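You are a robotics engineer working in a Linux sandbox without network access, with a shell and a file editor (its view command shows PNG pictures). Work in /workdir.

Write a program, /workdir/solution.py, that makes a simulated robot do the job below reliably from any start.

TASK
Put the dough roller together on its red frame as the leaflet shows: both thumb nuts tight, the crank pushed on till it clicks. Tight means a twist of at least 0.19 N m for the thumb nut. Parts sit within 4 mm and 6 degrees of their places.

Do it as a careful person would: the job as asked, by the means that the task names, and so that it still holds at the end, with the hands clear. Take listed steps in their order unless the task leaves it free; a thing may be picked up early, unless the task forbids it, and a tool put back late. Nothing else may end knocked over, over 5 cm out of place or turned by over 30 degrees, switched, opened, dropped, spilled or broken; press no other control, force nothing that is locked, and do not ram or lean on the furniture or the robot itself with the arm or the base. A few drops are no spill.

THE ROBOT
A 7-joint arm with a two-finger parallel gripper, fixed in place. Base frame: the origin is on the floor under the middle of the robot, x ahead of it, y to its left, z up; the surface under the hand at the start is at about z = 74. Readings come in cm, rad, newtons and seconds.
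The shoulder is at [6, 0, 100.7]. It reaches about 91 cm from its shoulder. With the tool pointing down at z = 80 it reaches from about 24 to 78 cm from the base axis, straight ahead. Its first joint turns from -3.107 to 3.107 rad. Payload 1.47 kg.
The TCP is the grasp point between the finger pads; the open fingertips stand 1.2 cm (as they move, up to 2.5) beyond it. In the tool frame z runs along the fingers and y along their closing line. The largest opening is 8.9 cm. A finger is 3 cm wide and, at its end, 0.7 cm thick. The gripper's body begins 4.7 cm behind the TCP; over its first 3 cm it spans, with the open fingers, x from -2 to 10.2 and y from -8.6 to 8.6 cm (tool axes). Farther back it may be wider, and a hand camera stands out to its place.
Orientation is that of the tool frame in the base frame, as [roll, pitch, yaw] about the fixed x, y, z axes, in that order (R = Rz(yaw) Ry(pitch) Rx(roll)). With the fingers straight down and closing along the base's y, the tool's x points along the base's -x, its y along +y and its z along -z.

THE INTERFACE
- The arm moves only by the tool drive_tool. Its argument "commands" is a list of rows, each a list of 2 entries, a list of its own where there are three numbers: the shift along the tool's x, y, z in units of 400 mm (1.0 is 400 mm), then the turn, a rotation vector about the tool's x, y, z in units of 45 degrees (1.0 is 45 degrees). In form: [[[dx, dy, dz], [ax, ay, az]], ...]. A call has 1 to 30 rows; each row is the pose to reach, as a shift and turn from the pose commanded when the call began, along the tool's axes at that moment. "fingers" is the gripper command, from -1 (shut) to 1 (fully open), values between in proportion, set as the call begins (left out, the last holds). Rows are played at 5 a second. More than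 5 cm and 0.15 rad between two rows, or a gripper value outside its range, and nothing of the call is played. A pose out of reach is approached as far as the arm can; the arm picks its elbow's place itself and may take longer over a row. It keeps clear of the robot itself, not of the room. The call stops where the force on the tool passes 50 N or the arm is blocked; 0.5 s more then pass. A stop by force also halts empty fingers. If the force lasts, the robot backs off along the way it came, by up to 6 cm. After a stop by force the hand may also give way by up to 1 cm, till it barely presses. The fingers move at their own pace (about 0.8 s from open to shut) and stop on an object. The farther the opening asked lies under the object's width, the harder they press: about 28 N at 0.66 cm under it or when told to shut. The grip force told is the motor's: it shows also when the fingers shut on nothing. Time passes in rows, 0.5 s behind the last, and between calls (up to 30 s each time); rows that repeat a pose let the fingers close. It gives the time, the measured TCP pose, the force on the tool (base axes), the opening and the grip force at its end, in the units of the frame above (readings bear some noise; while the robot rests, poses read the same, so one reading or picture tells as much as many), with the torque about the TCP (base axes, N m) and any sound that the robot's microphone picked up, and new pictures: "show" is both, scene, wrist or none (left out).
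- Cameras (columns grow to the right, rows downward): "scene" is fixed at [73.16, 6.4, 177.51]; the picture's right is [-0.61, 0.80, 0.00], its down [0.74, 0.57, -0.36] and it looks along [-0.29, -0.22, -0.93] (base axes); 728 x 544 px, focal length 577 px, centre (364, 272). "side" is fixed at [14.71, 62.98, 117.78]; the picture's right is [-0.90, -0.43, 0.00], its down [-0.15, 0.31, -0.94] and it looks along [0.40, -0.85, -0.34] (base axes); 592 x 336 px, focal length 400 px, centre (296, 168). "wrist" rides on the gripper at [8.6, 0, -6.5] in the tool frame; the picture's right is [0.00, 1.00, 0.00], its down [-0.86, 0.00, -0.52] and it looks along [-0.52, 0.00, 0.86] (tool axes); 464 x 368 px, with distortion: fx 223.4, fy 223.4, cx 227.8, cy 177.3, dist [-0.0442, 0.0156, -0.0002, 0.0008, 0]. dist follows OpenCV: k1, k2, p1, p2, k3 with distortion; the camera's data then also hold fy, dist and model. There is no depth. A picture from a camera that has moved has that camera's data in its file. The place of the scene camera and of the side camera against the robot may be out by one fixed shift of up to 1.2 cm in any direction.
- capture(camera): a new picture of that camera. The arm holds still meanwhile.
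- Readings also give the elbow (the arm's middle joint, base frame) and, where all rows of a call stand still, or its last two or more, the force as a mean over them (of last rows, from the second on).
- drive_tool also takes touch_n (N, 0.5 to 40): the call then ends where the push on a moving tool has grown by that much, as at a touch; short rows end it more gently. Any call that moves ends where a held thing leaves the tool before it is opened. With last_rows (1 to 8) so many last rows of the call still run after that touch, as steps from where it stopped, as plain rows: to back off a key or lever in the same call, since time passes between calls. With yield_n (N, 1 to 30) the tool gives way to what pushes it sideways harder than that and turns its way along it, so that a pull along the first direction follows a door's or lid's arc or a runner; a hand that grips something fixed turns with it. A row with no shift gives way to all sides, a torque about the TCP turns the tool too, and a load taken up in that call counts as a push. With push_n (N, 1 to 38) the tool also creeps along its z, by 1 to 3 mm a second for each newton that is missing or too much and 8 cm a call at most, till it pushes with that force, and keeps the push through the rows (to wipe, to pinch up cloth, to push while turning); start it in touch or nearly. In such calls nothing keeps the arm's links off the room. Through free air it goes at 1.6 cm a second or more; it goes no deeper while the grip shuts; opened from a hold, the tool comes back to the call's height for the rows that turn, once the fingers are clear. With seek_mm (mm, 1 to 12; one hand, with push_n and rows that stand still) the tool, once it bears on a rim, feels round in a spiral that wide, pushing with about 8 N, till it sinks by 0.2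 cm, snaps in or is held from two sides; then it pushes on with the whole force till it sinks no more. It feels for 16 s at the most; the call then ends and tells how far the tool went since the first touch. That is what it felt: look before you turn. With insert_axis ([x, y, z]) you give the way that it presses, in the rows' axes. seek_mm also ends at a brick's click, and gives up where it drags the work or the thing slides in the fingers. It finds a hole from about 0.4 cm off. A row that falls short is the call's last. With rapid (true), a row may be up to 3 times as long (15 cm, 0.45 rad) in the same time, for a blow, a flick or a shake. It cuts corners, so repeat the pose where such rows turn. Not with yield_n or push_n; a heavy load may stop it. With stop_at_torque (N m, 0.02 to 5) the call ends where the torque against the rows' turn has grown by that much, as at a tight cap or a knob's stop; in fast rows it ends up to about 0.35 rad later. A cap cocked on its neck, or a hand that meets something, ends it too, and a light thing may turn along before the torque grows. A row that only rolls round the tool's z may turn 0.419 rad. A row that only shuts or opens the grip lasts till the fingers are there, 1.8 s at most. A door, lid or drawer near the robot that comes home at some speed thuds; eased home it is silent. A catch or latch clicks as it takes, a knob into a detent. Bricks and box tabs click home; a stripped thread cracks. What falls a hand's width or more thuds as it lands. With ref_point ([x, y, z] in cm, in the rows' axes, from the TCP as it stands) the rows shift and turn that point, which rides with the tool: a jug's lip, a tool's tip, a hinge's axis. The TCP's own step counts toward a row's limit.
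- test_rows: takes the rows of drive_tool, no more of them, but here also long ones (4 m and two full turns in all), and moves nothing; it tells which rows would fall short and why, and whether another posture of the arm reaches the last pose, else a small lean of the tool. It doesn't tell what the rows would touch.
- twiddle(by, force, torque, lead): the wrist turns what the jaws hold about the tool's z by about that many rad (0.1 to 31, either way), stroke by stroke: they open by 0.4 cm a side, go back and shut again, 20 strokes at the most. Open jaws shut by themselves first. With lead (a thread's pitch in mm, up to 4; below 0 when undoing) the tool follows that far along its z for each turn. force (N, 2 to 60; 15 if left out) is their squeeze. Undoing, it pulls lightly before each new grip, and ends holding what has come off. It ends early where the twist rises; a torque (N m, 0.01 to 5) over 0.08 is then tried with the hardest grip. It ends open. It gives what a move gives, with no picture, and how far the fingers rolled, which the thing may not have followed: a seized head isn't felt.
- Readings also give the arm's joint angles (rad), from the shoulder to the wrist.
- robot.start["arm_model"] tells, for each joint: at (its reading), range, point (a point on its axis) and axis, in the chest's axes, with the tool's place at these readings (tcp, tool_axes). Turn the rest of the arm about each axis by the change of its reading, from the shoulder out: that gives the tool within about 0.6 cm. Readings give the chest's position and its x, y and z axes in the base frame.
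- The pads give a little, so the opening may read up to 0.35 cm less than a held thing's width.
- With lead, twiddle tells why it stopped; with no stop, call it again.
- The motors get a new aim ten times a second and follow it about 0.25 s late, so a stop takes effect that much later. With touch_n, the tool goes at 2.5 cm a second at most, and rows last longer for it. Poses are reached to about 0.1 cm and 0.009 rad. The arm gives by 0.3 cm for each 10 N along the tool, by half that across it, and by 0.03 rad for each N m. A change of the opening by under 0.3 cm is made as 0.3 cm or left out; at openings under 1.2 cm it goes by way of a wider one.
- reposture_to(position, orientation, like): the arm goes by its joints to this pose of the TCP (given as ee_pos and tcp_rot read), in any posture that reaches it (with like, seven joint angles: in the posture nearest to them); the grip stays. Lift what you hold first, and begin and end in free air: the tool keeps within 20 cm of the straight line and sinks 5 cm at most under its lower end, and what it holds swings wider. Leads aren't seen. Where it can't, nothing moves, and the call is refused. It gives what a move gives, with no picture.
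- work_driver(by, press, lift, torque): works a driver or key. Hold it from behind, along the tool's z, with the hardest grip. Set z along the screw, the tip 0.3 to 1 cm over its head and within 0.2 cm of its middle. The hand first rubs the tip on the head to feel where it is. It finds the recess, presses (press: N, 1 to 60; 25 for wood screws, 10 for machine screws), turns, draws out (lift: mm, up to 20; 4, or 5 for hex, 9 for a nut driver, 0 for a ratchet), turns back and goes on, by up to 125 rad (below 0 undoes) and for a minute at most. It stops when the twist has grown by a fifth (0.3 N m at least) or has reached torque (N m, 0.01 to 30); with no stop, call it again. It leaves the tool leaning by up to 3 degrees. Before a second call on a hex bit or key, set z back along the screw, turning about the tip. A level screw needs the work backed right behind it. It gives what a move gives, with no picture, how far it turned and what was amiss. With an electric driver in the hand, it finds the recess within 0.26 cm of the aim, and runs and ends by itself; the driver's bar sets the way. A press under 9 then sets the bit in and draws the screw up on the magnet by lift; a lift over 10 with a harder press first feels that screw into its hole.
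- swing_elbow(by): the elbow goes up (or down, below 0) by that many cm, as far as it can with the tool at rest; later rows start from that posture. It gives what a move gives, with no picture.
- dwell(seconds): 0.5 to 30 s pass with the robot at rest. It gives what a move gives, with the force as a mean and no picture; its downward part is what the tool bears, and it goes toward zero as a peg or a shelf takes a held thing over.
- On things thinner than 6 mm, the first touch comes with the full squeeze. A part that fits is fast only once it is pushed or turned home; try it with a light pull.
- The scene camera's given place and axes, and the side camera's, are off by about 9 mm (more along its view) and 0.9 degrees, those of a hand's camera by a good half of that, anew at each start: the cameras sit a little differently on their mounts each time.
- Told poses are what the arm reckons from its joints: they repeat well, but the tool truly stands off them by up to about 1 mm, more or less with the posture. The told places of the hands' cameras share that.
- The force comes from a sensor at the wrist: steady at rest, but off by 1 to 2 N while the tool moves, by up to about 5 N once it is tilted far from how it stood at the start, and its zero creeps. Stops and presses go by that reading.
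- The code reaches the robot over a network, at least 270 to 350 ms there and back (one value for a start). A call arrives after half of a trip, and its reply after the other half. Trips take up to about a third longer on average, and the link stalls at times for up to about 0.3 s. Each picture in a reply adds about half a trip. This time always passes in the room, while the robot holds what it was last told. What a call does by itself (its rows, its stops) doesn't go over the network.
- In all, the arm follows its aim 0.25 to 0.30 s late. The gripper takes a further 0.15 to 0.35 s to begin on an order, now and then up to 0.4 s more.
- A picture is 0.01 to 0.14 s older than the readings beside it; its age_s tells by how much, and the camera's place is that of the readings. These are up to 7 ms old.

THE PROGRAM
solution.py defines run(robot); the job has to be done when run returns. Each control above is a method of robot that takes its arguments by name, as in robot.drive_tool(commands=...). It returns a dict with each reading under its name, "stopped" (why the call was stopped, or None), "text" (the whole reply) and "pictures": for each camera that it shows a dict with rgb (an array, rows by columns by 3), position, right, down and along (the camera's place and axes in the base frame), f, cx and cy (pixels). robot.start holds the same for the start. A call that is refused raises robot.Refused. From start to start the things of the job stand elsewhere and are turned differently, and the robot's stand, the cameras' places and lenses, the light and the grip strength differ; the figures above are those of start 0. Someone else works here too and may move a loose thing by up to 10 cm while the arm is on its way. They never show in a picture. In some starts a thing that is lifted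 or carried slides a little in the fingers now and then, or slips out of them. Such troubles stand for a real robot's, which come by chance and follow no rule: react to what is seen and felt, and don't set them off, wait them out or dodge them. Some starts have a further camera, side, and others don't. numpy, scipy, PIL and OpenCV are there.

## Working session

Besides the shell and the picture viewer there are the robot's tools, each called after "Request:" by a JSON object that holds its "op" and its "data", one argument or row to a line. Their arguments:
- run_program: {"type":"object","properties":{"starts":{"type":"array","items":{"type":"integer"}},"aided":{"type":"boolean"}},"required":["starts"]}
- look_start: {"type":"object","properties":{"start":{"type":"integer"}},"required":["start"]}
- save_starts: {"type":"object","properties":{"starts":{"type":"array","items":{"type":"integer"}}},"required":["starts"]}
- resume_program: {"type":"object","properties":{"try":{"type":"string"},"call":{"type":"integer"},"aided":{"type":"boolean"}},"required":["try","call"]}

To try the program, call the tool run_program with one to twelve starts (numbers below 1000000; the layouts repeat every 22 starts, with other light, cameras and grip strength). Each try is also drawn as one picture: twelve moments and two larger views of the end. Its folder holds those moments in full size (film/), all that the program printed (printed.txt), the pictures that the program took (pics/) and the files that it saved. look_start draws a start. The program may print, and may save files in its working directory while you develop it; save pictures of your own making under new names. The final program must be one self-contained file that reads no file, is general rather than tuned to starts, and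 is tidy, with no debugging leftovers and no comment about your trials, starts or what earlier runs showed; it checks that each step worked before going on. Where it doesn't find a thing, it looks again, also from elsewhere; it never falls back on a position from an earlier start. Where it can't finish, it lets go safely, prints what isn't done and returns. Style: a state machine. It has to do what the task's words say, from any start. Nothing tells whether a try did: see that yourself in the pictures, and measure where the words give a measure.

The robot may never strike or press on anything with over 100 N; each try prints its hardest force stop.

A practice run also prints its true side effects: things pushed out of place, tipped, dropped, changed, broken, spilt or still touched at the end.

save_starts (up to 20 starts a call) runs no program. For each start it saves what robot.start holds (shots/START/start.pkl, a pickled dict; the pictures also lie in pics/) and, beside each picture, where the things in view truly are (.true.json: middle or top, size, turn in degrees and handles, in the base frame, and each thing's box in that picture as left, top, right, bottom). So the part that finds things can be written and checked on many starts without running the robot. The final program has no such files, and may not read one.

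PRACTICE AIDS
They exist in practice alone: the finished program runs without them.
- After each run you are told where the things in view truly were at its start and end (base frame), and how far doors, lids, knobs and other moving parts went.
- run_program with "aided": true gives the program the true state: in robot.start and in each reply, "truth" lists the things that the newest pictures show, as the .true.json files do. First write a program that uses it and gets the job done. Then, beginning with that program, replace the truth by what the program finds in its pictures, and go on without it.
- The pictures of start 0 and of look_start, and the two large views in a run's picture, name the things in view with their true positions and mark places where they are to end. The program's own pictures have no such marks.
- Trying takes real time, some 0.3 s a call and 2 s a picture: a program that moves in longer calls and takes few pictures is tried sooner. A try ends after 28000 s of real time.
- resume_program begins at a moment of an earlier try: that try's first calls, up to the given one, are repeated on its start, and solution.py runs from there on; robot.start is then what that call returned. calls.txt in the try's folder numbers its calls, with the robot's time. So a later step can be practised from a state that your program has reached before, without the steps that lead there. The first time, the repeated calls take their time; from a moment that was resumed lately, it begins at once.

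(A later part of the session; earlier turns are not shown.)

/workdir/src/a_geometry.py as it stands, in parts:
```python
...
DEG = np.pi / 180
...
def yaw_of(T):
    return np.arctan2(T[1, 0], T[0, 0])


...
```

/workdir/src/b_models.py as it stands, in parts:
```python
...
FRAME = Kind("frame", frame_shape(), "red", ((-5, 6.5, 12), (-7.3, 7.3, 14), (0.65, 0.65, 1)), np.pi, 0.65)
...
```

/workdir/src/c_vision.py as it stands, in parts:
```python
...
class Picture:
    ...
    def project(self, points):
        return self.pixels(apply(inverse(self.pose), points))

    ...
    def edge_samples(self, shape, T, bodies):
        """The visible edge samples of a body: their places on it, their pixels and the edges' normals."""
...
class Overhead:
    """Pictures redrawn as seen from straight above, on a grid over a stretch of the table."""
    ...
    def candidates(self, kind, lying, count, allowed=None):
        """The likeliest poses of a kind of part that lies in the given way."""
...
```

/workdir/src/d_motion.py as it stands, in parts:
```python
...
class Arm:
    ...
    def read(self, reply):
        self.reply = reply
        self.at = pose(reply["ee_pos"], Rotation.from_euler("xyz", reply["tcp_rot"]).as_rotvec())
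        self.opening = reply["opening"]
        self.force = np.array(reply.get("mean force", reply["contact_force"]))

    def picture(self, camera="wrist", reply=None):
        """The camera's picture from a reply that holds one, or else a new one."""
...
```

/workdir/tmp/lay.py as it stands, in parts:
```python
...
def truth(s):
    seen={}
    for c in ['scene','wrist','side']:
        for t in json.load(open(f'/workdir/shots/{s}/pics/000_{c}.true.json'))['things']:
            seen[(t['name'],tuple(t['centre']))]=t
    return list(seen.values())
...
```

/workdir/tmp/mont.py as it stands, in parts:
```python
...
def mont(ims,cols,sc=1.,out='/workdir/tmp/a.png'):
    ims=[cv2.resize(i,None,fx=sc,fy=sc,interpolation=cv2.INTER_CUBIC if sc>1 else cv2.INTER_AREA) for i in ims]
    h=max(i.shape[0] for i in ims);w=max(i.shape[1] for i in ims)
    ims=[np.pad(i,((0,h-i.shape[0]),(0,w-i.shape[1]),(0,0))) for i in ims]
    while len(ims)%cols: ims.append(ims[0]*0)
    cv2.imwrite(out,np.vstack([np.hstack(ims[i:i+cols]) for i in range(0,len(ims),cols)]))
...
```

```bash
cd /workdir; cat src/c_vision.py
```

```text
# ---------------------------------------------------------------- seeing

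def grain(image, light):
    """Edge strength from 0 to 1 times the edge normal's doubled angle, as complex numbers."""
    gx, gy = (cv2.Sobel(image, cv2.CV_32F, dx, 1 - dx, scale=0.125) / light[..., None] for dx in (1, 0))
    xx, yy, xy = (gx * gx).mean(axis=2), (gy * gy).mean(axis=2), (gx * gy).mean(axis=2)
    return (xx - yy + 2j * xy) / (cv2.dilate(xx + yy, np.ones((3, 3))) + 0.022 ** 2)


def sample(image, pixels, method=cv2.INTER_LINEAR):
    pixels = np.asarray(pixels, np.float32)
    grid = pixels if pixels.ndim == 3 else pixels[None]
    values = cv2.remap(image, grid[..., 0], grid[..., 1], method, borderMode=cv2.BORDER_REPLICATE)
    return values if pixels.ndim == 3 else values[0]


class Picture:
    """One picture with its camera's data and the robot's own parts that may hide things in it."""

    def __init__(self, camera, data, mounts, tool, own_parts):
        self.camera, self.mounts, self.tool, self.own_parts = camera, mounts, tool, own_parts
        self.told = pose(data["position"])
        self.told[:3, :3] = Rotation.from_matrix(np.array([data[k] for k in ("right", "down", "along")]).T).as_matrix()
        self.f = np.array([data["f"], data.get("fy", data["f"])])
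        self.centre = np.array([data["cx"], data["cy"]])
        self.dist = np.array(data.get("dist", np.zeros(5)), float)
        rgb = np.asarray(data["rgb"])
        self.size = np.array(rgb.shape[1::-1])
        few = rgb[::4, ::4].reshape(-1, 3) + 1.0
        few = few[few[:, 1] > np.percentile(few[:, 1], 30)]
        hue = few / few[:, 1:2]
        off = norm(hue - np.median(hue, axis=0))
        white = np.median(hue[off <= np.median(off)], axis=0)
        self.rgb = cv2.GaussianBlur((rgb / white).astype(np.float32), (0, 0), 0.6)
        small = cv2.resize(self.rgb.mean(axis=2), None, fx=0.25, fy=0.25, interpolation=cv2.INTER_AREA)
        table = cv2.medianBlur(np.clip(small, 0, 255).astype(np.uint8), 31 if camera == "wrist" else 21)
        self.light = cv2.GaussianBlur(cv2.resize(table.astype(np.float32), tuple(self.size)), (0, 0), 6) + 3
        self.plain = self.rgb / self.light[..., None]
        self.edges = grain(self.rgb, self.light).astype(np.complex64).view(np.float32).reshape(*rgb.shape[:2], 2)

    @property
    def pose(self):
        return self.told @ self.mounts[self.camera]

    def pixels(self, points):
        """Pixels of points that are given in the camera's frame."""
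        depth = np.maximum(points[..., 2], 0.5)
        x, y = np.clip(points[..., 0] / depth, -2, 2), np.clip(points[..., 1] / depth, -2, 2)
        k1, k2, p1, p2, k3 = self.dist
        rr = x * x + y * y
        radial = 1 + rr * (k1 + rr * (k2 + rr * k3))
        return np.stack([x * radial + 2 * p1 * x * y + p2 * (rr + 2 * x * x),
                         y * radial + 2 * p2 * x * y + p1 * (rr + 2 * y * y)], axis=-1) * self.f + self.centre

    def project(self, points):
        return self.pixels(apply(inverse(self.pose), points))

    def holds(self, pixels, border=4):
        return ((pixels > border) & (pixels < self.size - 1 - border)).all(axis=-1)

    def hidden(self, points, bodies):
        """Which of the points (base frame) lie behind these bodies or behind the robot."""
        out = np.zeros(len(points), bool)
        for shape, T in list(bodies) + self.own_parts:
            back = inverse(T)
            out |= shape.hides(apply(back, points), apply(back, self.pose[:3, 3]), 0.0)
        return out

    def uncovered(self, bodies):
        """A mask of the pixels that show neither these bodies nor the robot."""
        mask = np.ones(self.size[::-1], np.uint8)
        ticks = np.array(list(itertools.product(np.linspace(0, 1, 4), repeat=3)))
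        for shape, T in list(bodies) + self.own_parts:
            for lo, hi in zip(shape.lo, shape.hi):
                points = apply(inverse(self.pose) @ T, lo + ticks * (hi - lo))
                points = points[points[:, 2] > 1]
                if len(points) > 2:
                    cv2.fillConvexPoly(mask, cv2.convexHull(self.pixels(points).round().astype(np.int32)), 0)
        return cv2.erode(mask, np.ones((5, 5)), borderValue=0).astype(np.float32)

    def edge_samples(self, shape, T, bodies):
        """The visible edge samples of a body: their places on it, their pixels and the edges' normals."""
        M = inverse(self.pose) @ T
        points, tangents = shape.seen_from(inverse(M)[:3, 3])
        seen = apply(M, points)
        pixels = self.pixels(seen)
        along = (self.pixels(apply(M, points + 0.01 * tangents)) - pixels) / 0.01
        keep = self.holds(pixels) & (seen[:, 2] > 2) & (norm(along) * seen[:, 2] > 0.25 * self.f[0])
        share = len(points)
        keep[keep] = ~self.hidden(apply(T, points[keep]), bodies)
        along = along[keep] / norm(along[keep])[:, None]
        return points[keep], pixels[keep], along[:, ::-1] * (-1, 1), keep.sum() / max(share, 1)

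    def nearest_edges(self, pixels, normals, reach):
        """Offsets along the normals to the best edge within reach, and those edges' contrasts."""
        steps = np.arange(-reach - 1, reach + 1.01, 0.5)
        line = pixels[:, None] + steps[:, None] * normals[:, None]
        beside = (normals[:, ::-1] * (1, -1))[:, None]
        profile = sum(sample(self.rgb, line + k * beside, cv2.INTER_CUBIC) for k in (-1, 0, 1)) / 3
        slope = norm(profile[:, 2:] - profile[:, :-2]) / sample(self.light, pixels)[:, None]
        left, mid, right = slope[:, :-2], slope[:, 1:-1], slope[:, 2:]
        merit = np.where((mid > left) & (mid >= right), mid * np.exp(-0.5 * (steps[2:-2] / reach) ** 2), 0)
        rows, best = np.arange(len(pixels)), merit.argmax(axis=1)
        left, mid, right = left[rows, best], mid[rows, best], right[rows, best]
        offset = steps[2:-2][best] + 0.25 * (left - right) / np.minimum(left - 2 * mid + right, -1e-6)
        return offset, mid * (merit[rows, best] > 0)

    def support(self, shape, T, bodies):
        """How well the picture's edges bear out a body at this pose, and the share of it in view."""
        _, pixels, normals, share = self.edge_samples(shape, T, bodies)
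        if len(pixels) < 8:
            return 0.0, 0.0
        doubled = np.c_[normals[:, 0] ** 2 - normals[:, 1] ** 2, 2 * normals[:, 0] * normals[:, 1]]
        return float((sample(self.edges, pixels) * doubled).sum(axis=1).mean()), share

    def tint_at(self, name, points, bodies):
        """The mean match of a tint at the visible ones of these points; None if they are out of sight."""
        pixels = self.project(points)
        pixels = pixels[self.holds(pixels, 1) & ~self.hidden(points, bodies)]
        return float(tint(name, sample(self.plain, pixels)).mean()) if len(pixels) > 2 else None

    def sharpness(self, point):
        """Pixels per cm at a point."""
        return self.f[0] / norm(self.pose[:3, 3] - point)


def fit(sightings, spread, reaches):
    """Finds the small changes x that lay the shapes' edges on the pictures' edges.

    A sighting is (picture, shape, place, bodies): place(x) is the shape's pose as that picture's camera
    has it, and the bodies may hide it. `spread` tells how large each entry of x is likely to be.
    """
    spread = np.array(spread, float)
    x = np.zeros(len(spread))
    nudges = np.vstack([0 * spread, 1e-4 * np.eye(len(x))])
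    for reach in reaches:
        misses, slopes, trust = [], [], []
        for picture, shape, place, bodies in sightings:
            points, pixels, normals, _ = picture.edge_samples(shape, place(x), bodies)
            if len(points) < 6:
                continue
            offset, contrast = picture.nearest_edges(pixels, normals, reach)
            back = inverse(picture.pose)
            moved = np.array([((picture.pixels(apply(back @ place(x + d), points)) - pixels) * normals).sum(axis=1)
                              for d in nudges])
            misses.append(moved[0] - offset)
            slopes.append((moved[1:] - moved[0]).T / 1e-4)
            trust.append(ramp(contrast, 0.02, 0.1))
        if not misses:
            break
        miss, J, trust = np.concatenate(misses), np.vstack(slopes), np.concatenate(trust)
        step = np.zeros(len(x))
        for scale in (1, 0.6, 0.4, 0.33, 0.33):
            weight = trust / (1 + ((miss + J @ step) / (scale * reach)) ** 2) ** 2 / max(1, reach / 1.5) ** 2
            step = -np.linalg.solve(J.T @ (J * weight[:, None]) + np.diag(spread ** -2.0),
                                    J.T @ (weight * miss) + x / spread ** 2)
        x = x + step
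    return x


def slid(T, x):
    """The pose T moved over the table by x[0], x[1] and turned about the vertical by x[2]."""
    return pose(T[:3, 3] + (x[0], x[1], 0), (0, 0, x[2])) @ pose(-T[:3, 3]) @ T


def settle_on_table(kind, T, pictures, bodies, reaches=(3, 2, 1.5, 1.5)):
    sightings = [(p, kind.shape, lambda x: slid(T, x), bodies) for p in pictures]
    return slid(T, fit(sightings, (1, 1, 0.3 if kind.period else 1e-6), reaches))


def rate(kind, T, pictures, bodies):
    """How sure the pictures make it that a part of this kind is at T: about 0 to 1."""
    total = weights = 0.0
    for picture in pictures:
        edges, share = picture.support(kind.shape, T, bodies)
        colour = picture.tint_at(kind.tint, apply(T, kind.patch), bodies) if share > 0.2 else None
        if colour is not None:
            weight = share ** 2 * picture.sharpness(T[:3, 3]) ** 2
            total, weights = total + weight * edges * (0.25 + 0.75 * colour), weights + weight
    return total / (weights + 2.0)


class Overhead:
    """Pictures redrawn as seen from straight above, on a grid over a stretch of the table."""

    def __init__(self, pictures, bodies, middle, half, cell):
        self.pictures, self.cell = pictures, cell
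        self.masks = [p.uncovered(bodies) for p in pictures]
        self.grid = np.stack(np.meshgrid(*(m + np.arange(-h, h, cell) for m, h in zip(middle, half))), axis=-1)

    def layer(self, z, tint_name):
        """The edges and the tint that the pictures agree on at one height."""
        points = np.dstack([self.grid, np.full(self.grid.shape[:2], z)]).astype(np.float32)
        edges = colour = total = 0
        for picture, mask in zip(self.pictures, self.masks):
            pixels, eye = picture.project(points), picture.pose[:3, 3]
            reach = norm(points - eye)
            weight = sample(mask, pixels) * np.minimum(picture.f[0] / reach, 12) ** 2 * ((eye[2] - z) / reach) ** 2
            if weight.any():
                edges = edges + weight * grain(sample(picture.rgb, pixels), sample(picture.light, pixels))
                colour = colour + weight * tint(tint_name, sample(picture.plain, pixels))
                total = total + weight
        total = total + np.full(self.grid.shape[:2], 2.0)
        return edges / total, colour / total

    def stamp(self, points, values, radius):
        size = int(radius / self.cell) + 3
        kernel = np.zeros((2 * size + 1,) * 2, np.float32)
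        spot = points[:, :2] / self.cell + size
        for corner in itertools.product((0, 1), repeat=2):
            cell = np.floor(spot).astype(int) + corner
            np.add.at(kernel, (cell[:, 1], cell[:, 0]), values * (1 - abs(spot - cell)).prod(axis=1) / len(points))
        return kernel

    def candidates(self, kind, lying, count, allowed=None):
        """The likeliest poses of a kind of part that lies in the given way."""
        points, tangents = kind.shape.seen_from(apply(inverse(lying), (0, 0, 1e3)))
        points, tangents = apply(lying, points), tangents @ lying[:3, :3].T
        z = kind.level + lying[2, 3] if lying is kind.upright else np.median(points[:, 2])
        keep = (abs(points[:, 2] - z) < 0.6) & (abs(tangents[:, 2]) < 0.6)
        points, doubled = points[keep], -np.exp(2j * np.arctan2(tangents[keep, 1], tangents[keep, 0]))
        patch = apply(lying, kind.patch)
        radius = norm(np.vstack([points, patch])[:, :2]).max()
        edges, colour = self.layer(TABLE + z, kind.tint)
        layers = [np.ascontiguousarray(a, np.float32) for a in (edges.real, edges.imag, colour)]
        period = kind.period if lying is kind.upright else 2 * np.pi
        best, best_yaw = np.full(self.grid.shape[:2], -1.0), np.zeros(self.grid.shape[:2])
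        for yaw in np.linspace(0, period, max(1, int(period / max(2 * self.cell / radius, 0.05))), endpoint=False):
            turn, turned = flat(0, 0, yaw), doubled * np.exp(2j * yaw)
            kernels = (self.stamp(apply(turn, points), turned.real, radius),
                       self.stamp(apply(turn, points), turned.imag, radius), self.stamp(apply(turn, patch), 1, radius))
            a, b, c = (cv2.filter2D(layer, -1, k, borderType=cv2.BORDER_CONSTANT) for layer, k in zip(layers, kernels))
            score = (a + b) * (0.15 + c)
            best_yaw[score > best] = yaw
            best = np.maximum(best, score)
        if allowed is not None:
            best[~allowed(self.grid)] = -1
        found = []
        while len(found) < count and best.max() > 0.06:
            peak = np.unravel_index(best.argmax(), best.shape)
            found.append(flat(*self.grid[peak], best_yaw[peak]) @ lying)
            best[norm(self.grid - self.grid[peak]) < max(1.5, 0.5 * radius)] = -1
        return found
```

```bash
cd /workdir; cat src/d_motion.py src/e_world.py tmp/rec.py; tail -40 solution.py
```

```text
# ---------------------------------------------------------------- moving

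class Setback(Exception):
    """A step did not go as it should."""


class Lost(Setback):
    """The held part has left the fingers."""


def tool_pose(position, yaw, lean=(0, 0)):
    """The tool pointing down, with its camera's side away from `yaw`, then leaned so that it points along `lean`."""
    return pose(position, (lean[1], -lean[0], 0)) @ pose(turn=(0, 0, yaw)) @ POINTING_DOWN


def gap(shape, T, other, U, within):
    """The distance between two bodies, or `within` if it is larger."""
    least = within
    for a, b, M in ((shape, other, inverse(U) @ T), (other, shape, inverse(T) @ U)):
        points = apply(M, a.outline(Z * 1e3)[0] if a.limbs else a.points)
        points = points[((points > b.lo.min(axis=0) - within) & (points < b.hi.max(axis=0) + within)).all(axis=1)]
        if len(points):
            least = min(least, b.distance(points).min())
    return least


class Arm:
    """The robot's arm: its readings, its reach and its moves."""

    def __init__(self, robot):
        self.robot = robot
        start = robot.start
        self.shoulder = np.array(start["chest position"]) + start["arm_model"]["point"][1]
        self.mounts = {name: np.eye(4) for name in ("scene", "side", "wrist")}
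        self.read(start)
        self.aim = self.at.copy()

    def read(self, reply):
        self.reply = reply
        self.at = pose(reply["ee_pos"], Rotation.from_euler("xyz", reply["tcp_rot"]).as_rotvec())
        self.opening = reply["opening"]
        self.force = np.array(reply.get("mean force", reply["contact_force"]))

    def picture(self, camera="wrist", reply=None):
        """The camera's picture from a reply that holds one, or else a new one."""
        reply = reply or self.reply
        if camera not in reply.get("pictures", {}):
            reply = self.robot.capture(camera=camera)
        hand = hand_shape(self.opening)
        own = [(hand.fingers, self.at)] if camera == "wrist" else [(hand, self.at)] + self.links()
        return Picture(camera, reply["pictures"][camera], self.mounts, self.at, own)

    def wrist(self, T):
        back = apply(T, -WRIST_BACK * Z)
        inward = self.shoulder - back
        inward -= T[:3, 2] * (inward @ T[:3, 2])
        return back + WRIST_OFFSET * inward / norm(inward)

    def slack(self, T):
        """By how much the arm could stretch beyond this pose."""
        return UPPER_ARM + FOREARM - norm(self.wrist(T) - self.shoulder)

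    def spine(self, T):
        """Points along the wrist and the forearm, with the elbow up."""
        wrist = self.wrist(T)
        length = min(norm(wrist - self.shoulder), UPPER_ARM + FOREARM)
        out = (wrist - self.shoulder) / norm(wrist - self.shoulder)
        up = (Z - out * out[2]) / norm(Z - out * out[2])
        along = (UPPER_ARM ** 2 - FOREARM ** 2 + length ** 2) / (2 * length)
        elbow = self.shoulder + along * out + np.sqrt(max(UPPER_ARM ** 2 - along ** 2, 0)) * up
        return np.vstack([apply(T, np.outer((-21, -25), Z)), np.linspace(wrist, elbow, 8)])

    def links(self):
        """Boxes round the arm's links as they stand."""
        elbow = np.array(self.reply["elbow"])
        points = np.vstack([self.spine(self.at)[:2], np.linspace(self.wrist(self.at), elbow, 5),
                            np.linspace(elbow, self.shoulder, 4), self.shoulder - np.outer((10, 20), Z)])
        boxes = Shape()
        for point in points:
            boxes.solid(*(point[:, None] + (-7.5, 7.5)))
        return [(boxes, np.eye(4))]

    def polar(self, T):
        """Bearing, radius, height, twist and lean: straight lines in these keep the wrist joints in range."""
        offset = T[:3, 3] - self.shoulder
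        bearing = np.arctan2(offset[1], offset[0])
        axis = T[:3, 2]
        lean = axis[:2] / max(norm(axis[:2]), 1e-9) * np.arccos(np.clip(-axis[2], -1, 1))
        yaw = yaw_of(inverse(pose(turn=(lean[1], -lean[0], 0))) @ T @ POINTING_DOWN)
        lean = apply(pose(turn=(0, 0, -bearing)), (*lean, 0))[:2]
        return np.array([bearing, norm(offset[:2]), T[2, 3], (yaw - bearing) % (2 * np.pi), *lean])

    def unpolar(self, q):
        return pose((*self.shoulder[:2], 0), (0, 0, q[0])) @ tool_pose((q[1], 0, q[2]), q[3], q[4:])

    def reaches(self, T, slack=0.8):
        _, radius, _, twist, _, sideways = self.polar(T)
        return self.slack(T) > slack and radius > 26 and abs(twist - np.pi) < 165 * DEG - 1.5 * abs(sideways)

    def pulled_in(self, T, slack=1.0):
        for _ in range(6):
            short = slack - self.slack(T)
            if short < 0.05:
                break
            T = self.unpolar(self.polar(T) - (0, short, 0, 0, 0, 0))
        return T

    def drive(self, path, opening=None, **options):
        """Plays one call of poses; tells whether it ran to its end."""
        steps = [inverse(self.aim) @ T for T in path]
        rows = [[(D[:3, 3] / 40).tolist(), (turn_of(D) / (np.pi / 4)).tolist()] for D in steps]
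        if opening is not None:
            options["fingers"] = float(np.clip(2 * opening / FULL_OPENING - 1, -1, 1))
        before = self.aim
        self.read(self.robot.drive_tool(commands=rows, **options))
        whole = not self.reply["stopped"]
        self.aim = path[-1]
        if not whole:
            line = [between(A, B, k) for A, B in zip([before] + path, path) for k in np.linspace(0, 1, 21)]
            self.aim = min(line, key=lambda T: apart(T, self.at) + 10 * norm(turn_of(inverse(T) @ self.at)))
        if apart(self.aim, self.at) > 0.7 or norm(turn_of(inverse(self.aim) @ self.at)) > 0.05:
            self.aim, whole = self.at, False
        return whole

    def follow(self, path, opening=None, show=None, **options):
        """Plays a path of any length; the picture is taken at its end."""
        calls = -(-len(path) // 30)
        for k, rows in enumerate(np.array_split(np.arange(len(path)), calls)):
            if show and k == calls - 1:
                options["show"] = show
            if not self.drive([path[i] for i in rows], opening, **options):
                return False
        return True

    def line(self, goal, step=2.0, start=None):
        start = self.aim if start is None else start
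        count = max(apart(start, goal) / step, norm(turn_of(inverse(start) @ goal)) / min(0.14, step / 8), 1)
        count = int(np.ceil(count - 1e-6))
        return [between(start, goal, (k + 1) / count) for k in range(count)]

    def trim(self, goal, tries=2, **options):
        """Takes out what the measured pose still lacks; for use in free air."""
        for _ in range(tries):
            if apart(goal, self.at) < 0.035 and norm(turn_of(inverse(goal) @ self.at)) < 0.003:
                break
            self.aim = self.at
            self.follow(self.line(goal, 1.0), **options)

    def grip(self, opening, rows=4):
        self.drive([self.aim] * rows, opening)
# ---------------------------------------------------------------- what is where

class Part:
    def __init__(self, kind):
        self.kind, self.pose, self.fitted = kind, None, False

    @property
    def body(self):
        return self.kind.shape, self.pose


class Bench:
    """Knows where the things are, and moves the arm among them."""

    def __init__(self, robot):
        self.arm = Arm(robot)
        self.frame = self.leaflet = self.rest = None
        kinds = [LONG_ROLLER, SHORT_ROLLER, PLATE, CRANK] + 2 * [BOARD, BRASS, SPACER, TOP_BLOCK, NUT]
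        self.parts = [Part(kind) for kind in kinds]
        self.held = self.in_hand = None

    def fixtures(self):
        known = [(FRAME.shape, self.frame), (LEAFLET, self.leaflet)] + [p.body for p in self.parts if p.fitted]
        return [body for body in known if body[1] is not None]

    def bodies(self, *but):
        loose = [p.body for p in self.parts if not (p.fitted or p.pose is None or p is self.held)]
        rest = [] if self.rest is None else [(ROLLER_REST, self.rest)]
        skipped = [p.pose for p in but]
        return [body for body in self.fixtures() + loose + rest if not any(body[1] is T for T in skipped)]

    def clearance(self, T, opening, bodies, within=2.0, load=None):
        """The least distance of the hand, the forearm and a load (shape, pose in the hand) to the bodies."""
        movers = [(hand_shape(opening), T)] + ([(load[0], T @ load[1])] if load else [])
        spine = self.arm.spine(T)
        least = min(within, spine[:, 2].min() - 6.5 - TABLE)
        for shape, U in bodies:
            least = min(least, shape.distance(apply(inverse(U), spine)).min() - 6.5)
            for mover, V in movers:
                least = gap(mover, V, shape, U, max(least, 0.01)) if least > 0 else least
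        return least

    def route(self, goal, opening):
        """A free path to the goal: straight if that is clear, else over an arch that is high enough."""
        arm, bodies = self.arm, self.bodies()
        load = (self.held.kind.shape, self.in_hand) if self.held else None
        a, b = arm.polar(arm.aim), arm.polar(goal)
        ends = [(T, self.clearance(T, opening, bodies, load=load)) for T in (arm.aim, goal)]
        for z in [None] + [z for z in TABLE + np.arange(8, 34, 3) if z > min(a[2], b[2])]:
            knots = [a, b] if z is None else [a, *(np.r_[q[:2], max(z, q[2]), q[3:]] for q in (a, b)), b]
            path = []
            for q, r in zip(knots, knots[1:]):
                A, B = arm.unpolar(q), arm.unpolar(r)
                turn = abs(r[0] + r[3] - q[0] - q[3]) + 1.2 * norm((r - q)[4:]) + 0.5 * abs(r[0] - q[0]) * norm(q[4:])
                count = int(np.ceil(max(apart(A, B) / 3.8, turn / 0.135) - 1e-6))
                path += [arm.unpolar(q + (r - q) * (k + 1) / count) for k in range(count)]
            slack = min(1.0, arm.slack(goal), arm.slack(arm.aim))
            path = [arm.pulled_in(T, slack) for T in path[:-1]] + [goal]
            halves = [between(A, B, 0.5) for A, B in zip([arm.aim] + path, path)]
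            for T in path[:-1] + halves:
                margin = min([1.8] + [0.6 * room + 0.2 * apart(T, end) for end, room in ends])
                if self.clearance(T, opening, bodies, load=load) < margin - 0.05:
                    break
            else:
                return [T for A, B in zip([arm.aim] + path, path) for T in self.split(A, B)]
        raise Setback("no free way")

    @staticmethod
    def split(A, B):
        count = int(max(apart(A, B) / 4.9, norm(turn_of(inverse(A) @ B)) / 0.148)) + 1
        return [between(A, B, (k + 1) / count) for k in range(count)]

    def travel(self, goal, opening=None, show=None):
        arm = self.arm
        path = self.route(goal, arm.opening if opening is None else max(opening, arm.opening))
        if not arm.follow(path + [goal] * bool(show), opening, show):
            raise Setback("stopped on the way: %s" % arm.reply["stopped"])

    def viewpoint(self, target, distance, yaw, lean=(0, 0)):
        """The tool pose from which the hand's camera looks at a point."""
        T = tool_pose((0, 0, 0), yaw, lean)
        return shifted(T, target - apply(T, CAMERA_PLACE + distance * CAMERA_LOOK))

    def look(self, goal, opening=None):
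        self.travel(self.arm.pulled_in(goal), opening, "wrist")
        return self.arm.picture()


# ---- development only
import pickle, time, traceback
class Recorder:
    def __init__(s, robot):
        s._r=robot; s.start=robot.start; s.Refused=robot.Refused; s.log=[]; s.t0=time.time()
    def __getattr__(s, name):
        def call(**kw):
            t=time.time(); r=getattr(s._r,name)(**kw); s.log.append((name,kw,r,time.time()-t))
            if VERBOSE:
                o={k:v for k,v in kw.items() if k!='commands'}
                extra={k:v for k,v in r.items() if k not in ('stopped','text','t','ee_pos','tcp_rot','contact_force','torque','opening','grasp_force','joint angles','elbow',"joints allow a turn about the tool's z of",'chest position','chest axes','pictures','truth','taken','mean force') and not k.startswith('stopped in')}
                print(f"  #{len(s.log)+BASE}",name[:5],len(kw.get('commands',[])),o,'->',r.get('t'),r.get('ee_pos'),'F',r.get('contact_force'),'w',r.get('opening'),(r.get('stopped') or '')[:70],extra or '')
            return r
        return call
    def save(s):
        pickle.dump((s.start,s.log),open('log.pkl','wb')); print('real',round(time.time()-s.t0),'in calls',round(sum(l[3] for l in s.log)))
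VERBOSE=True; BASE=0
        self.travel(self.arm.pulled_in(goal), opening, "wrist")
        return self.arm.picture()


# ---- development only
import pickle, time, traceback
class Recorder:
    def __init__(s, robot):
        s._r=robot; s.start=robot.start; s.Refused=robot.Refused; s.log=[]; s.t0=time.time()
    def __getattr__(s, name):
        def call(**kw):
            t=time.time(); r=getattr(s._r,name)(**kw); s.log.append((name,kw,r,time.time()-t))
            if VERBOSE:
                o={k:v for k,v in kw.items() if k!='commands'}
                extra={k:v for k,v in r.items() if k not in ('stopped','text','t','ee_pos','tcp_rot','contact_force','torque','opening','grasp_force','joint angles','elbow',"joints allow a turn about the tool's z of",'chest position','chest axes','pictures','truth','taken','mean force') and not k.startswith('stopped in')}
                print(f"  #{len(s.log)+BASE}",name[:5],len(kw.get('commands',[])),o,'->',r.get('t'),r.get('ee_pos'),'F',r.get('contact_force'),'w',r.get('opening'),(r.get('stopped') or '')[:70],extra or '')
            return r
        return call
    def save(s):
        pickle.dump((s.start,s.log),open('log.pkl','wb')); print('real',round(time.time()-s.t0),'in calls',round(sum(l[3] for l in s.log)))
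VERBOSE=True; BASE=0
def run(robot):
    robot=Recorder(robot)
    try:
        b=Bench(robot); arm=b.arm
        pics=[arm.picture(c) for c in ('scene','wrist')]
        o=Overhead(pics,[],(55,0),(40,65),.5)
        _,col=o.layer(TABLE+2,'red')
        m=cv2.blur(col.astype('f4'),(29,29)); c=o.grid[np.unravel_index(m.argmax(),m.shape)]
        az=np.arctan2(c[1],c[0]-6); print(c,m.max())
        b.frame=flat(*c,0)
        t=np.r_[c,TABLE+7]
        for tw in (20,110,200,290):
            b.look(b.viewpoint(t,29,az+tw*DEG))
        q=arm.polar(flat(*c,0)@POINTING_DOWN)
        for daz,r,tw,lean in ((-32,62,200,15),(30,55,180,10)):
            T=arm.unpolar(np.array([q[0]+daz*DEG,r,TABLE+26,tw*DEG,lean*DEG,0]))
            b.look(T); arm.picture('scene')
    finally:
        robot.save()
```

View /workdir/start0/pics/000_scene.png

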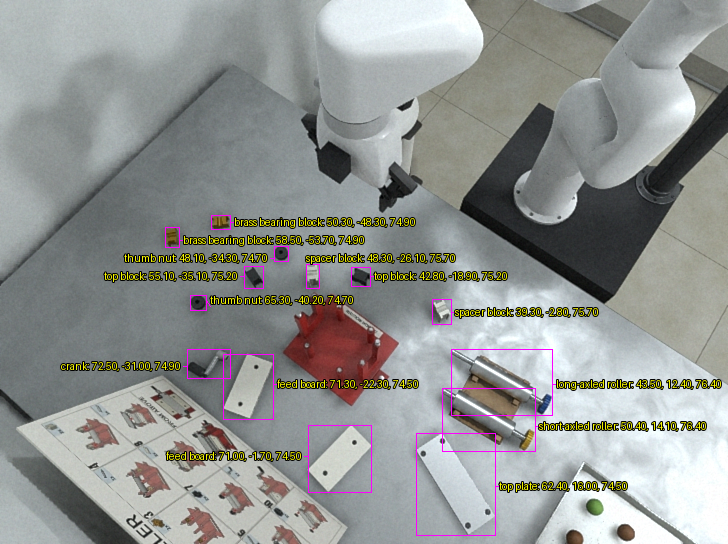

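```bash
cd /workdir; cat tmp/lay.py tmp/mont.py tmp/kin.py; cat tmp/lib0.py | head -90; python3 - <<'E'
import pickle
s,log=pickle.load(open('runs/009_start0/log.pkl','rb'))
print(s.keys()); print(s['arm_model'])
print(log[0][2]['text'])
import sys; sys.path.insert(0,'tmp')
from lay import truth
print(truth(0))
E
```

```text
import pickle, json, numpy as np, cv2
def truth(s):
    seen={}
    for c in ['scene','wrist','side']:
        for t in json.load(open(f'/workdir/shots/{s}/pics/000_{c}.true.json'))['things']:
            seen[(t['name'],tuple(t['centre']))]=t
    return list(seen.values())
if __name__=='__main__':
  tiles=[]
  for s in range(22):
    T=truth(s)
    print(s,[(t['name'][:7],t['centre'][:2],round(np.hypot(t['centre'][0]-6,t['centre'][1]),1)) for t in T if np.hypot(t['centre'][0]-6,t['centre'][1])>70])
    p=pickle.load(open(f'shots/{s}/start.pkl','rb'))['pictures']['scene']
    k=3.6
    X,Y=np.meshgrid(110-np.arange(int(100*k))/k,75-np.arange(int(145*k))/k,indexing='ij')
    P=np.stack([X,Y,X*0+74.5],-1)-p['position']
    u=p['f']*(P@p['right'])/(P@p['along'])+p['cx'];v=p['f']*(P@p['down'])/(P@p['along'])+p['cy']
    im=cv2.remap(p['rgb'][...,::-1].copy(),u.astype('f4'),v.astype('f4'),1)
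    cv2.circle(im,(int(75*k),int(104*k)),int(71*k),(0,255,0),1); cv2.putText(im,str(s),(5,20),0,.7,(0,255,255),2)
    tiles.append(im)
  from mont import mont
  mont(tiles[:12],4);mont(tiles[12:],4,out='tmp/b.png')
import sys,glob,cv2,numpy as np
def mont(ims,cols,sc=1.,out='/workdir/tmp/a.png'):
    ims=[cv2.resize(i,None,fx=sc,fy=sc,interpolation=cv2.INTER_CUBIC if sc>1 else cv2.INTER_AREA) for i in ims]
    h=max(i.shape[0] for i in ims);w=max(i.shape[1] for i in ims)
    ims=[np.pad(i,((0,h-i.shape[0]),(0,w-i.shape[1]),(0,0))) for i in ims]
    while len(ims)%cols: ims.append(ims[0]*0)
    cv2.imwrite(out,np.vstack([np.hstack(ims[i:i+cols]) for i in range(0,len(ims),cols)]))
if __name__=='__main__':
    fs=[f for a in sys.argv[3:] for f in sorted(glob.glob(a))]
    ims=[]
    for f in fs:
        i=cv2.imread(f); cv2.putText(i,f.split('/')[-1][:-4],(3,12),0,.4,(0,255,255),1); ims.append(i)
    mont(ims,int(sys.argv[1]),float(sys.argv[2]))
import numpy as np
from scipy.spatial.transform import Rotation as Rot
def rotv(v): return Rot.from_rotvec(v).as_matrix()
class Kin:
    def __init__(s,start):
        m=start['arm_model']; C=np.array(start['chest axes']).T; c=np.array(start['chest position'])
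        s.q0=np.array(m['at']); s.lim=np.array(m['range'])
        s.pts=np.array(m['point'])+c; s.ax=np.array(m['axis']); s.ax/=np.linalg.norm(s.ax,axis=1)[:,None]
        s.p0=np.array(m['tcp'])+c; s.R0=Rot.from_matrix(np.array(m['tool_axes']).T).as_matrix()
        s.K=[np.cross(np.eye(3),a) for a in s.ax]; s.K2=[k@k for k in s.K]
    def fk(s,q):
        R=np.eye(3);t=np.zeros(3);P=[];A=[]
        for i in range(7):
            P.append(R@s.pts[i]+t);A.append(R@s.ax[i])
            d=q[i]-s.q0[i]
            R=R@(np.eye(3)+np.sin(d)*s.K[i]+(1-np.cos(d))*s.K2[i]); t=P[-1]-R@s.pts[i]
        return R@s.p0+t,R@s.R0,np.array(P),np.array(A)
    def ik(s,p,R,q,it=60):
        q=np.array(q,float)
        for _ in range(it):
            pp,RR,P,A=s.fk(q)
            e=np.r_[(p-pp)/30,Rot.from_matrix(R@RR.T).as_rotvec()]
            if np.abs(e).max()<3e-4: return q,True
            J=np.vstack([np.cross(A,pp-P).T/30,A.T])
            dq=J.T@np.linalg.solve(J@J.T+1e-4*np.eye(6),e)
            q=np.clip(q+dq*min(1,.4/np.abs(dq).max()),s.lim[:,0]+.03,s.lim[:,1]-.03)
        return q,False
if __name__=='__main__':
    import pickle
    st=pickle.load(open('/workdir/shots/0/start.pkl','rb'));k=Kin(st)
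    L=pickle.load(open('/workdir/runs/005_start0/log.pkl','rb'))
    np.set_printoptions(precision=3,suppress=True)
    for l in L[::2]:
        r=l['state'];p,R,P,A=k.fk(r['joint angles']);print(p-r['ee_pos'],Rot.from_matrix(R@Rot.from_euler('xyz',r['tcp_rot']).as_matrix().T).as_rotvec())
    print(k.fk(np.zeros(7)))
    from lib0 import down
    for tilt in (0,10,20,30,40,50,60,70):
        q=np.array([0,.5,0,1.4,0,.9,0]);best=None
        for x in np.arange(65,100,.25):
            q,ok=k.ik(np.array([x,0,75.5]),down(180,tilt),q)
            if ok: best=(x-6,q.copy())
        print(tilt,best)
import numpy as np, pickle
from scipy.spatial.transform import Rotation as Rot
def pose(r): return np.array(r['ee_pos'],float), Rot.from_euler('xyz',r['tcp_rot']).as_matrix()
def down(yaw=0.,tilt=0.,az=0.):
    R=Rot.from_euler('z',yaw,degrees=True).as_matrix()@np.diag([-1.,1,-1])
    a=np.radians(az)
    return Rot.from_rotvec(np.radians(tilt)*np.array([np.sin(a),-np.cos(a),0])).as_matrix()@R
class Arm:
    def __init__(s,robot):
        s.robot=robot; s.r=robot.start; s.p,s.R=pose(s.r); s.log=[]
    def go(s,p,R=None,step=4.,astep=.12,**kw):
        p=np.array(p,float); R=s.R if R is None else R
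        while True:
            d=s.R.T@(p-s.p); rv=Rot.from_matrix(s.R.T@R).as_rotvec()
            n=int(max(1,np.ceil(np.linalg.norm(d)/step),np.ceil(np.linalg.norm(rv)/astep)))
            m=min(n,30)
            rows=[[list(d*k/n/40),list(rv*k/n/(np.pi/4))] for k in range(1,m+1)]
            s.r=s.robot.drive_tool(commands=rows,**kw)
            s.p=s.p+s.R@d*m/n; s.R=s.R@Rot.from_rotvec(rv*m/n).as_matrix()
            mp,mR=pose(s.r)
            if s.r['stopped'] or np.linalg.norm(mp-s.p)>1:
                print('STOP',s.r['text']); s.p,s.R=mp,mR; return s.r
            if m==n: return s.r
    def snap(s,cam='wrist'):
        r=s.robot.capture(camera=cam); s.log.append(r); return r
CAM=np.array([8.6,0,-6.5]); LOOK=np.array([-0.517,0,0.856])
def view(a,target,dist,R):
    p=np.array(target,float)-R@LOOK*dist-R@CAM
    a.go(p,R); 
    r=a.snap(); r['state']={k:v for k,v in a.r.items() if k not in('pictures',)}
    return p
import numpy as np
from scipy.spatial.transform import Rotation as Rot
def rotv(v): return Rot.from_rotvec(v).as_matrix()
class Kin:
    def __init__(s,start):
        m=start['arm_model']; C=np.array(start['chest axes']).T; c=np.array(start['chest position'])
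        s.q0=np.array(m['at']); s.lim=np.array(m['range'])
        s.pts=np.array(m['point'])+c; s.ax=np.array(m['axis']); s.ax/=np.linalg.norm(s.ax,axis=1)[:,None]
        s.p0=np.array(m['tcp'])+c; s.R0=Rot.from_matrix(np.array(m['tool_axes']).T).as_matrix()
        s.K=[np.cross(np.eye(3),a) for a in s.ax]; s.K2=[k@k for k in s.K]
    def fk(s,q):
        R=np.eye(3);t=np.zeros(3);P=[];A=[]
        for i in range(7):
            P.append(R@s.pts[i]+t);A.append(R@s.ax[i])
            d=q[i]-s.q0[i]
            R=R@(np.eye(3)+np.sin(d)*s.K[i]+(1-np.cos(d))*s.K2[i]); t=P[-1]-R@s.pts[i]
        return R@s.p0+t,R@s.R0,np.array(P),np.array(A)
    def ik(s,p,R,q,it=60):
        q=np.array(q,float)
        for _ in range(it):
            pp,RR,P,A=s.fk(q)
            e=np.r_[(p-pp)/30,Rot.from_matrix(R@RR.T).as_rotvec()]
            if np.abs(e).max()<3e-4: return q,True
            J=np.vstack([np.cross(A,pp-P).T/30,A.T])
            dq=J.T@np.linalg.solve(J@J.T+1e-4*np.eye(6),e)
            q=np.clip(q+dq*min(1,.4/np.abs(dq).max()),s.lim[:,0]+.03,s.lim[:,1]-.03)
        return q,False
def plan_q(k,p,R):
    az=np.arctan2(p[1],p[0]-6); best=None
    for j7 in (0,-2,2):
        q,ok=k.ik(p,R,[az,.3,0,1.5,0,1.2,j7])
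        c=abs(q[2])+abs(q[4])*.5
        if ok and (best is None or c<best[0]): best=(c,q)
    return None if best is None else best[1]
def jump(a,k,p,R):
    q=plan_q(k,np.array(p,float),R)
    if q is None: print('no ik',p); return False
    try:
        a.r=a.robot.reposture_to(position=list(map(float,p)),orientation=list(Rot.from_matrix(R).as_euler('xyz')),like=list(q))
    except a.robot.Refused as e:
        print('refused',e); return False
    a.p,a.R=np.array(p,float),R
    print('jump',np.round(q,2),a.r['joint angles'],a.r['t'],a.r['stopped']); return True
def shot(a,cam='wrist',tag=''):
    r=a.snap(cam); r['state']={k:v for k,v in a.r.items() if k not in('pictures',)}; r['tag']=tag
def orbit(a,k,target,dist,yaw,tilt,tag,safe=100):
    # tilt>0 raises the camera's look toward the horizontal
    R=down(yaw,tilt,yaw)
    p=np.array(target,float)-R@LOOK*dist-R@CAM
    if plan_q(k,p,R) is None: print('skip',tag,yaw,tilt); return
    a.go([a.p[0],a.p[1],max(a.p[2],safe)])
    if not jump(a,k,[p[0],p[1],max(p[2],safe)],R): return
    a.go(p); shot(a,tag=f'{tag} {yaw} {tilt}')
dict_keys(['stopped', 'text', 't', 'ee_pos', 'tcp_rot', 'contact_force', 'torque', 'opening', 'grasp_force', 'joint angles', 'elbow', 'chest position', 'chest axes', 'pictures', 'arm_model'])
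{'at': [-0.70564, -0.2227, 0.19303, 1.87483, 0.04189, 1.48423, 2.62044], 'range': [[-3.05433, 3.05433], [-2.02458, 2.05949], [-3.05433, 3.05433], [-0.05236, 3.15905], [-3.05433, 3.05433], [-1.65806, 3.10669], [-3.05433, 3.05433]], 'point': [[6.0, 0.0, 0.0], [6.0, 0.0, 0.0], [1.07, 4.2, 28.58], [5.55, 1.71, 29.71], [35.89, -15.32, 34.52], [35.89, -15.32, 34.52], [42.49, -19.11, 24.83]], 'axis': [[0.0, 0.0, 1.0], [0.6485, 0.7612, 0.0], [-0.1681, 0.1433, 0.9753], [0.494, 0.8684, -0.0424], [0.8643, -0.4958, -0.0851], [0.4975, 0.8675, -0.0006], [0.0009, -0.0012, -1.0]], 'slides': [False, False, False, False, False, False, False], 'tcp': [42.5, -19.13, 9.85], 'tool_axes': [[-1.0, -0.0005, -0.0009], [-0.0005, 1.0, -0.0012], [0.0009, -0.0012, -1.0]]}
t: 1.9
ee_pos: [49.66, -13.15, 99.31]
tcp_rot: [-3.14, -0.005, -3.038]
contact_force: [-0.4, 0.2, 0.3]
torque: [-0.03, -0.07, 0.01]
opening: 8.88
grasp_force: 0.1
joint angles: [-0.607, -0.061, 0.309, 2.03, 0.017, 1.173, 2.731]
elbow: [9.5, -0.49, 130.3]
joints allow a turn about the tool's z of: [0.349, -5.76]
chest position: [-0.0, 0.01, 100.7]
chest axes: [[1.0, 0.0, 0.0], [0.0, 1.0, 0.0], [0.0, 0.0, 1.0]]
[{'name': 'brass bearing block', 'centre': [58.5, -53.7, 74.9], 'size': [1.9, 3.2, 1.8], 'yaw': 139.0, 'tilt': 0, 'foot_top_z': [74.0, 75.8], 'box': [324, 156, 336, 164]}, {'name': 'brass bearing block', 'centre': [50.3, -48.3, 74.9], 'size': [1.9, 3.2, 1.8], 'yaw': -135.0, 'tilt': 0, 'foot_top_z': [74.0, 75.8], 'box': [343, 164, 354, 174]}, {'name': 'spacer block', 'centre': [39.3, -2.8, 75.7], 'size': [1.9, 3.2, 3.5], 'yaw': 152.0, 'tilt': 0, 'foot_top_z': [74.0, 77.5], 'box': [318, 233, 336, 257]}, {'name': 'spacer block', 'centre': [48.3, -26.1, 75.7], 'size': [1.9, 3.2, 3.5], 'yaw': -47.0, 'tilt': 0, 'foot_top_z': [74.0, 77.5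], 'box': [321, 186, 335, 202]}, {'name': 'top block', 'centre': [55.1, -35.1, 75.2], 'size': [1.9, 3.2, 2.4], 'yaw': 163.0, 'tilt': 0, 'foot_top_z': [74.0, 76.4], 'box': [311, 174, 324, 186]}, {'name': 'top block', 'centre': [42.8, -18.9, 75.2], 'size': [1.9, 3.2, 2.4], 'yaw': -168.0, 'tilt': 0, 'foot_top_z': [74.0, 76.4], 'box': [333, 204, 343, 219]}, {'name': 'long-axled roller', 'centre': [43.5, 12.4, 76.4], 'size': [3.4, 3.4, 18.7], 'yaw': 6.0, 'tilt': 90, 'foot_top_z': [74.6, 78.2], 'box': [238, 248, 293, 322]}, {'name': 'short-axled roller', 'centre': [50.4, 14.1, 76.4], 'size': [3.4, 3.4, 16.7], 'yaw': 6.0, 'tilt': 90, 'foot_top_z': [74.6, 78.2], 'box': [199, 247, 256, 311]}, {'name': 'feed board', 'centre': [71.0, -1.7, 74.5], 'size': [10.4, 5.0, 1.0], 'yaw': 173.0, 'tilt': 0, 'foot_top_z': [74.0, 75.0], 'box': [175, 209, 223, 233]}, {'name': 'feed board', 'centre': [71.3, -22.3, 74.5], 'size': [10.4, 5.0, 1.0], 'yaw': -162.0, 'tilt': 0, 'foot_top_z': [74.0, 75.0], 'box': [225, 182, 266, 194]}, {'name': 'top plate', 'centre': [62.4, 16.0, 74.5], 'size': [15.6, 5.4, 1.0], 'yaw': 69.0, 'tilt': 0, 'foot_top_z': [74.0, 75.0], 'box': [127, 247, 218, 298]}, {'name': 'crank', 'centre': [72.5, -31.0, 74.9], 'size': [6.2, 1.8, 5.2], 'yaw': 9.0, 'tilt': 90, 'foot_top_z': [74.0, 75.8], 'box': [247, 170, 267, 183]}, {'name': 'thumb nut', 'centre': [65.3, -40.2, 74.7], 'size': [2.6, 2.5, 1.5], 'yaw': 36.0, 'tilt': 0, 'foot_top_z': [74.0, 75.5], 'box': [289, 166, 295, 173]}, {'name': 'thumb nut', 'centre': [48.1, -34.3, 74.7], 'size': [2.6, 2.5, 1.5], 'yaw': -180.0, 'tilt': 0, 'foot_top_z': [74.0, 75.5], 'box': [334, 182, 344, 190]}]
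```

```bash
cd /workdir; cat > tmp/off.py <<'E'
import sys,glob,pickle,time
sys.path.insert(0,'/workdir/tmp')
exec(''.join(open(f).read()+'\n\n' for f in sorted(glob.glob('/workdir/src/*.py'))))
from lay import truth
from mont import mont
np.set_printoptions(precision=3,suppress=True,linewidth=150)
class Fake:
    def __init__(s,start): s.start=start
def load(run,cls=None):
    st,log=pickle.load(open(f'/workdir/runs/{run}/log.pkl','rb'))
    b=(cls or Bench)(Fake(st)); arm=b.arm
    pics=[]
    for c in ('scene','wrist'):
        if c in st['pictures']: p=arm.picture(c); p.call=0; pics.append(p)
    for i,(n,kw,r,_) in enumerate(log):
        if 'ee_pos' in r: arm.read(r)
        for c in r.get('pictures',{}):
            p=arm.picture(c,r); p.call=i+1; pics.append(p)
    return b,pics,log
def draw(p,bodies,sc=2,hide=(),col=(0,255,0)):
    im=cv2.resize(np.clip(p.rgb[...,::-1],0,255).astype('u1'),None,fx=sc,fy=sc,interpolation=cv2.INTER_CUBIC)
    for sh,T in bodies:
        _,px,_,_=p.edge_samples(sh,T,[h for h in hide if h[1] is not T])
        for u,v in (px+.5)*sc-.5: cv2.circle(im,(int(round(u)),int(round(v))),0 if sc<3 else 1,col,-1)
    return im
def crop(im,p,pt,half,sc):
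    u,v=((p.project(np.array(pt))+.5)*sc).astype(int); h=int(half*sc)
    im=np.pad(im,((2*h,2*h),(2*h,2*h),(0,0))); u=np.clip(u,-h,im.shape[1]-3*h)+2*h; v=np.clip(v,-h,im.shape[0]-3*h)+2*h
    return im[v-h:v+h,u-h:u+h].copy()
E
cat > tmp/t1.py <<'E'
exec(open('/workdir/tmp/off.py').read())
b,pics,log=load('009_start'+sys.argv[1])
mont([cv2.resize(np.clip(p.rgb[...,::-1],0,255).astype('u1'),(464,368)) for p in pics],4,.85)
for p in pics[2:6]:
    t=time.time()
    o=Overhead([p],[],(56,-10),(25,35),.3)
    c=o.candidates(FRAME,FRAME.upright,1)
    print([(T[:2,3],yaw_of(T)/DEG) for T in c],time.time()-t)
E
python3 tmp/t1.py 0; grep -l frame shots/0/pics/*.true.json; python3 -c "
import json;print(json.load(open('/workdir/shots/0/pics/000_scene.true.json')).keys())"; cat tmp/fr2.py | head -60
```

```text
[(array([ 55.6, -12.9]), np.float64(0.0))] 0.3746953010559082
[(array([ 55.3, -13.5]), np.float64(0.0))] 0.39776015281677246
[(array([ 55.9, -14.1]), np.float64(0.0))] 0.37751054763793945
[(array([ 56.5, -13.5]), np.float64(0.0))] 0.38916635513305664
dict_keys(['time_s', 'things'])
from fr import *
L=pickle.load(open('/workdir/runs/007_start11/log.pkl','rb'))
pics=[Pic(l['pictures']['wrist']) for l in L]
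place=lambda x,i:flat(*x)
x,d,he=pickle.load(open('fr.pkl','rb'));d.update(lz=7.9,lp=8.5,lpr=.3,sr=.45,sy=9.2,sz=.6,tz=.3,stud=14.7)
x,d,he,ims=ba(pics,frame,d,place,x,he,reaches=(3,2,2,1.5,1.5),quiet=True)
pickle.dump((x,d,he),open('fr2.pkl','wb'))
ba(pics,frame,d,place,x,he,reaches=(2,1.5,1.5),intr=True,quiet=True)
ba(pics,frame,d,place,x,he,reaches=(2,1.5,1.5),chan='red',thr=.06,quiet=True)
x,d,he,ims=ba(pics,frame,d,place,x,he,reaches=(2,1.5,1.5),perview=.05)
def zoom(i,pt,r=22):
    p=pics[i];M=inverse(p.T@pose(he[:3],he[3:6]))@flat(*x);c=p.proj(apply(M,[pt]))[0].astype(int)
    im=cv2.resize((255*(p.rgb[c[1]-r:c[1]+r,c[0]-r:c[0]+r,::-1]/255.)**.7).astype('u1'),None,fx=7,fy=7,interpolation=cv2.INTER_CUBIC)
    return im
mont([zoom(i,pt) for i,pt in [(25,(-2,-6.6,13.3)),(25,(2,-6.6,13.6)),(18,(-2,6.6,13.6)),(18,(2,6.6,13.3)),(28,(2,-6.6,13.6)),(29,(-2,6.6,13.6)),(29,(2,6.6,13.3)),(27,(-4.4,-3.5,8)),(28,(-4.4,-3.5,8)),(14,(-2,6.6,13.6))]],5)
```

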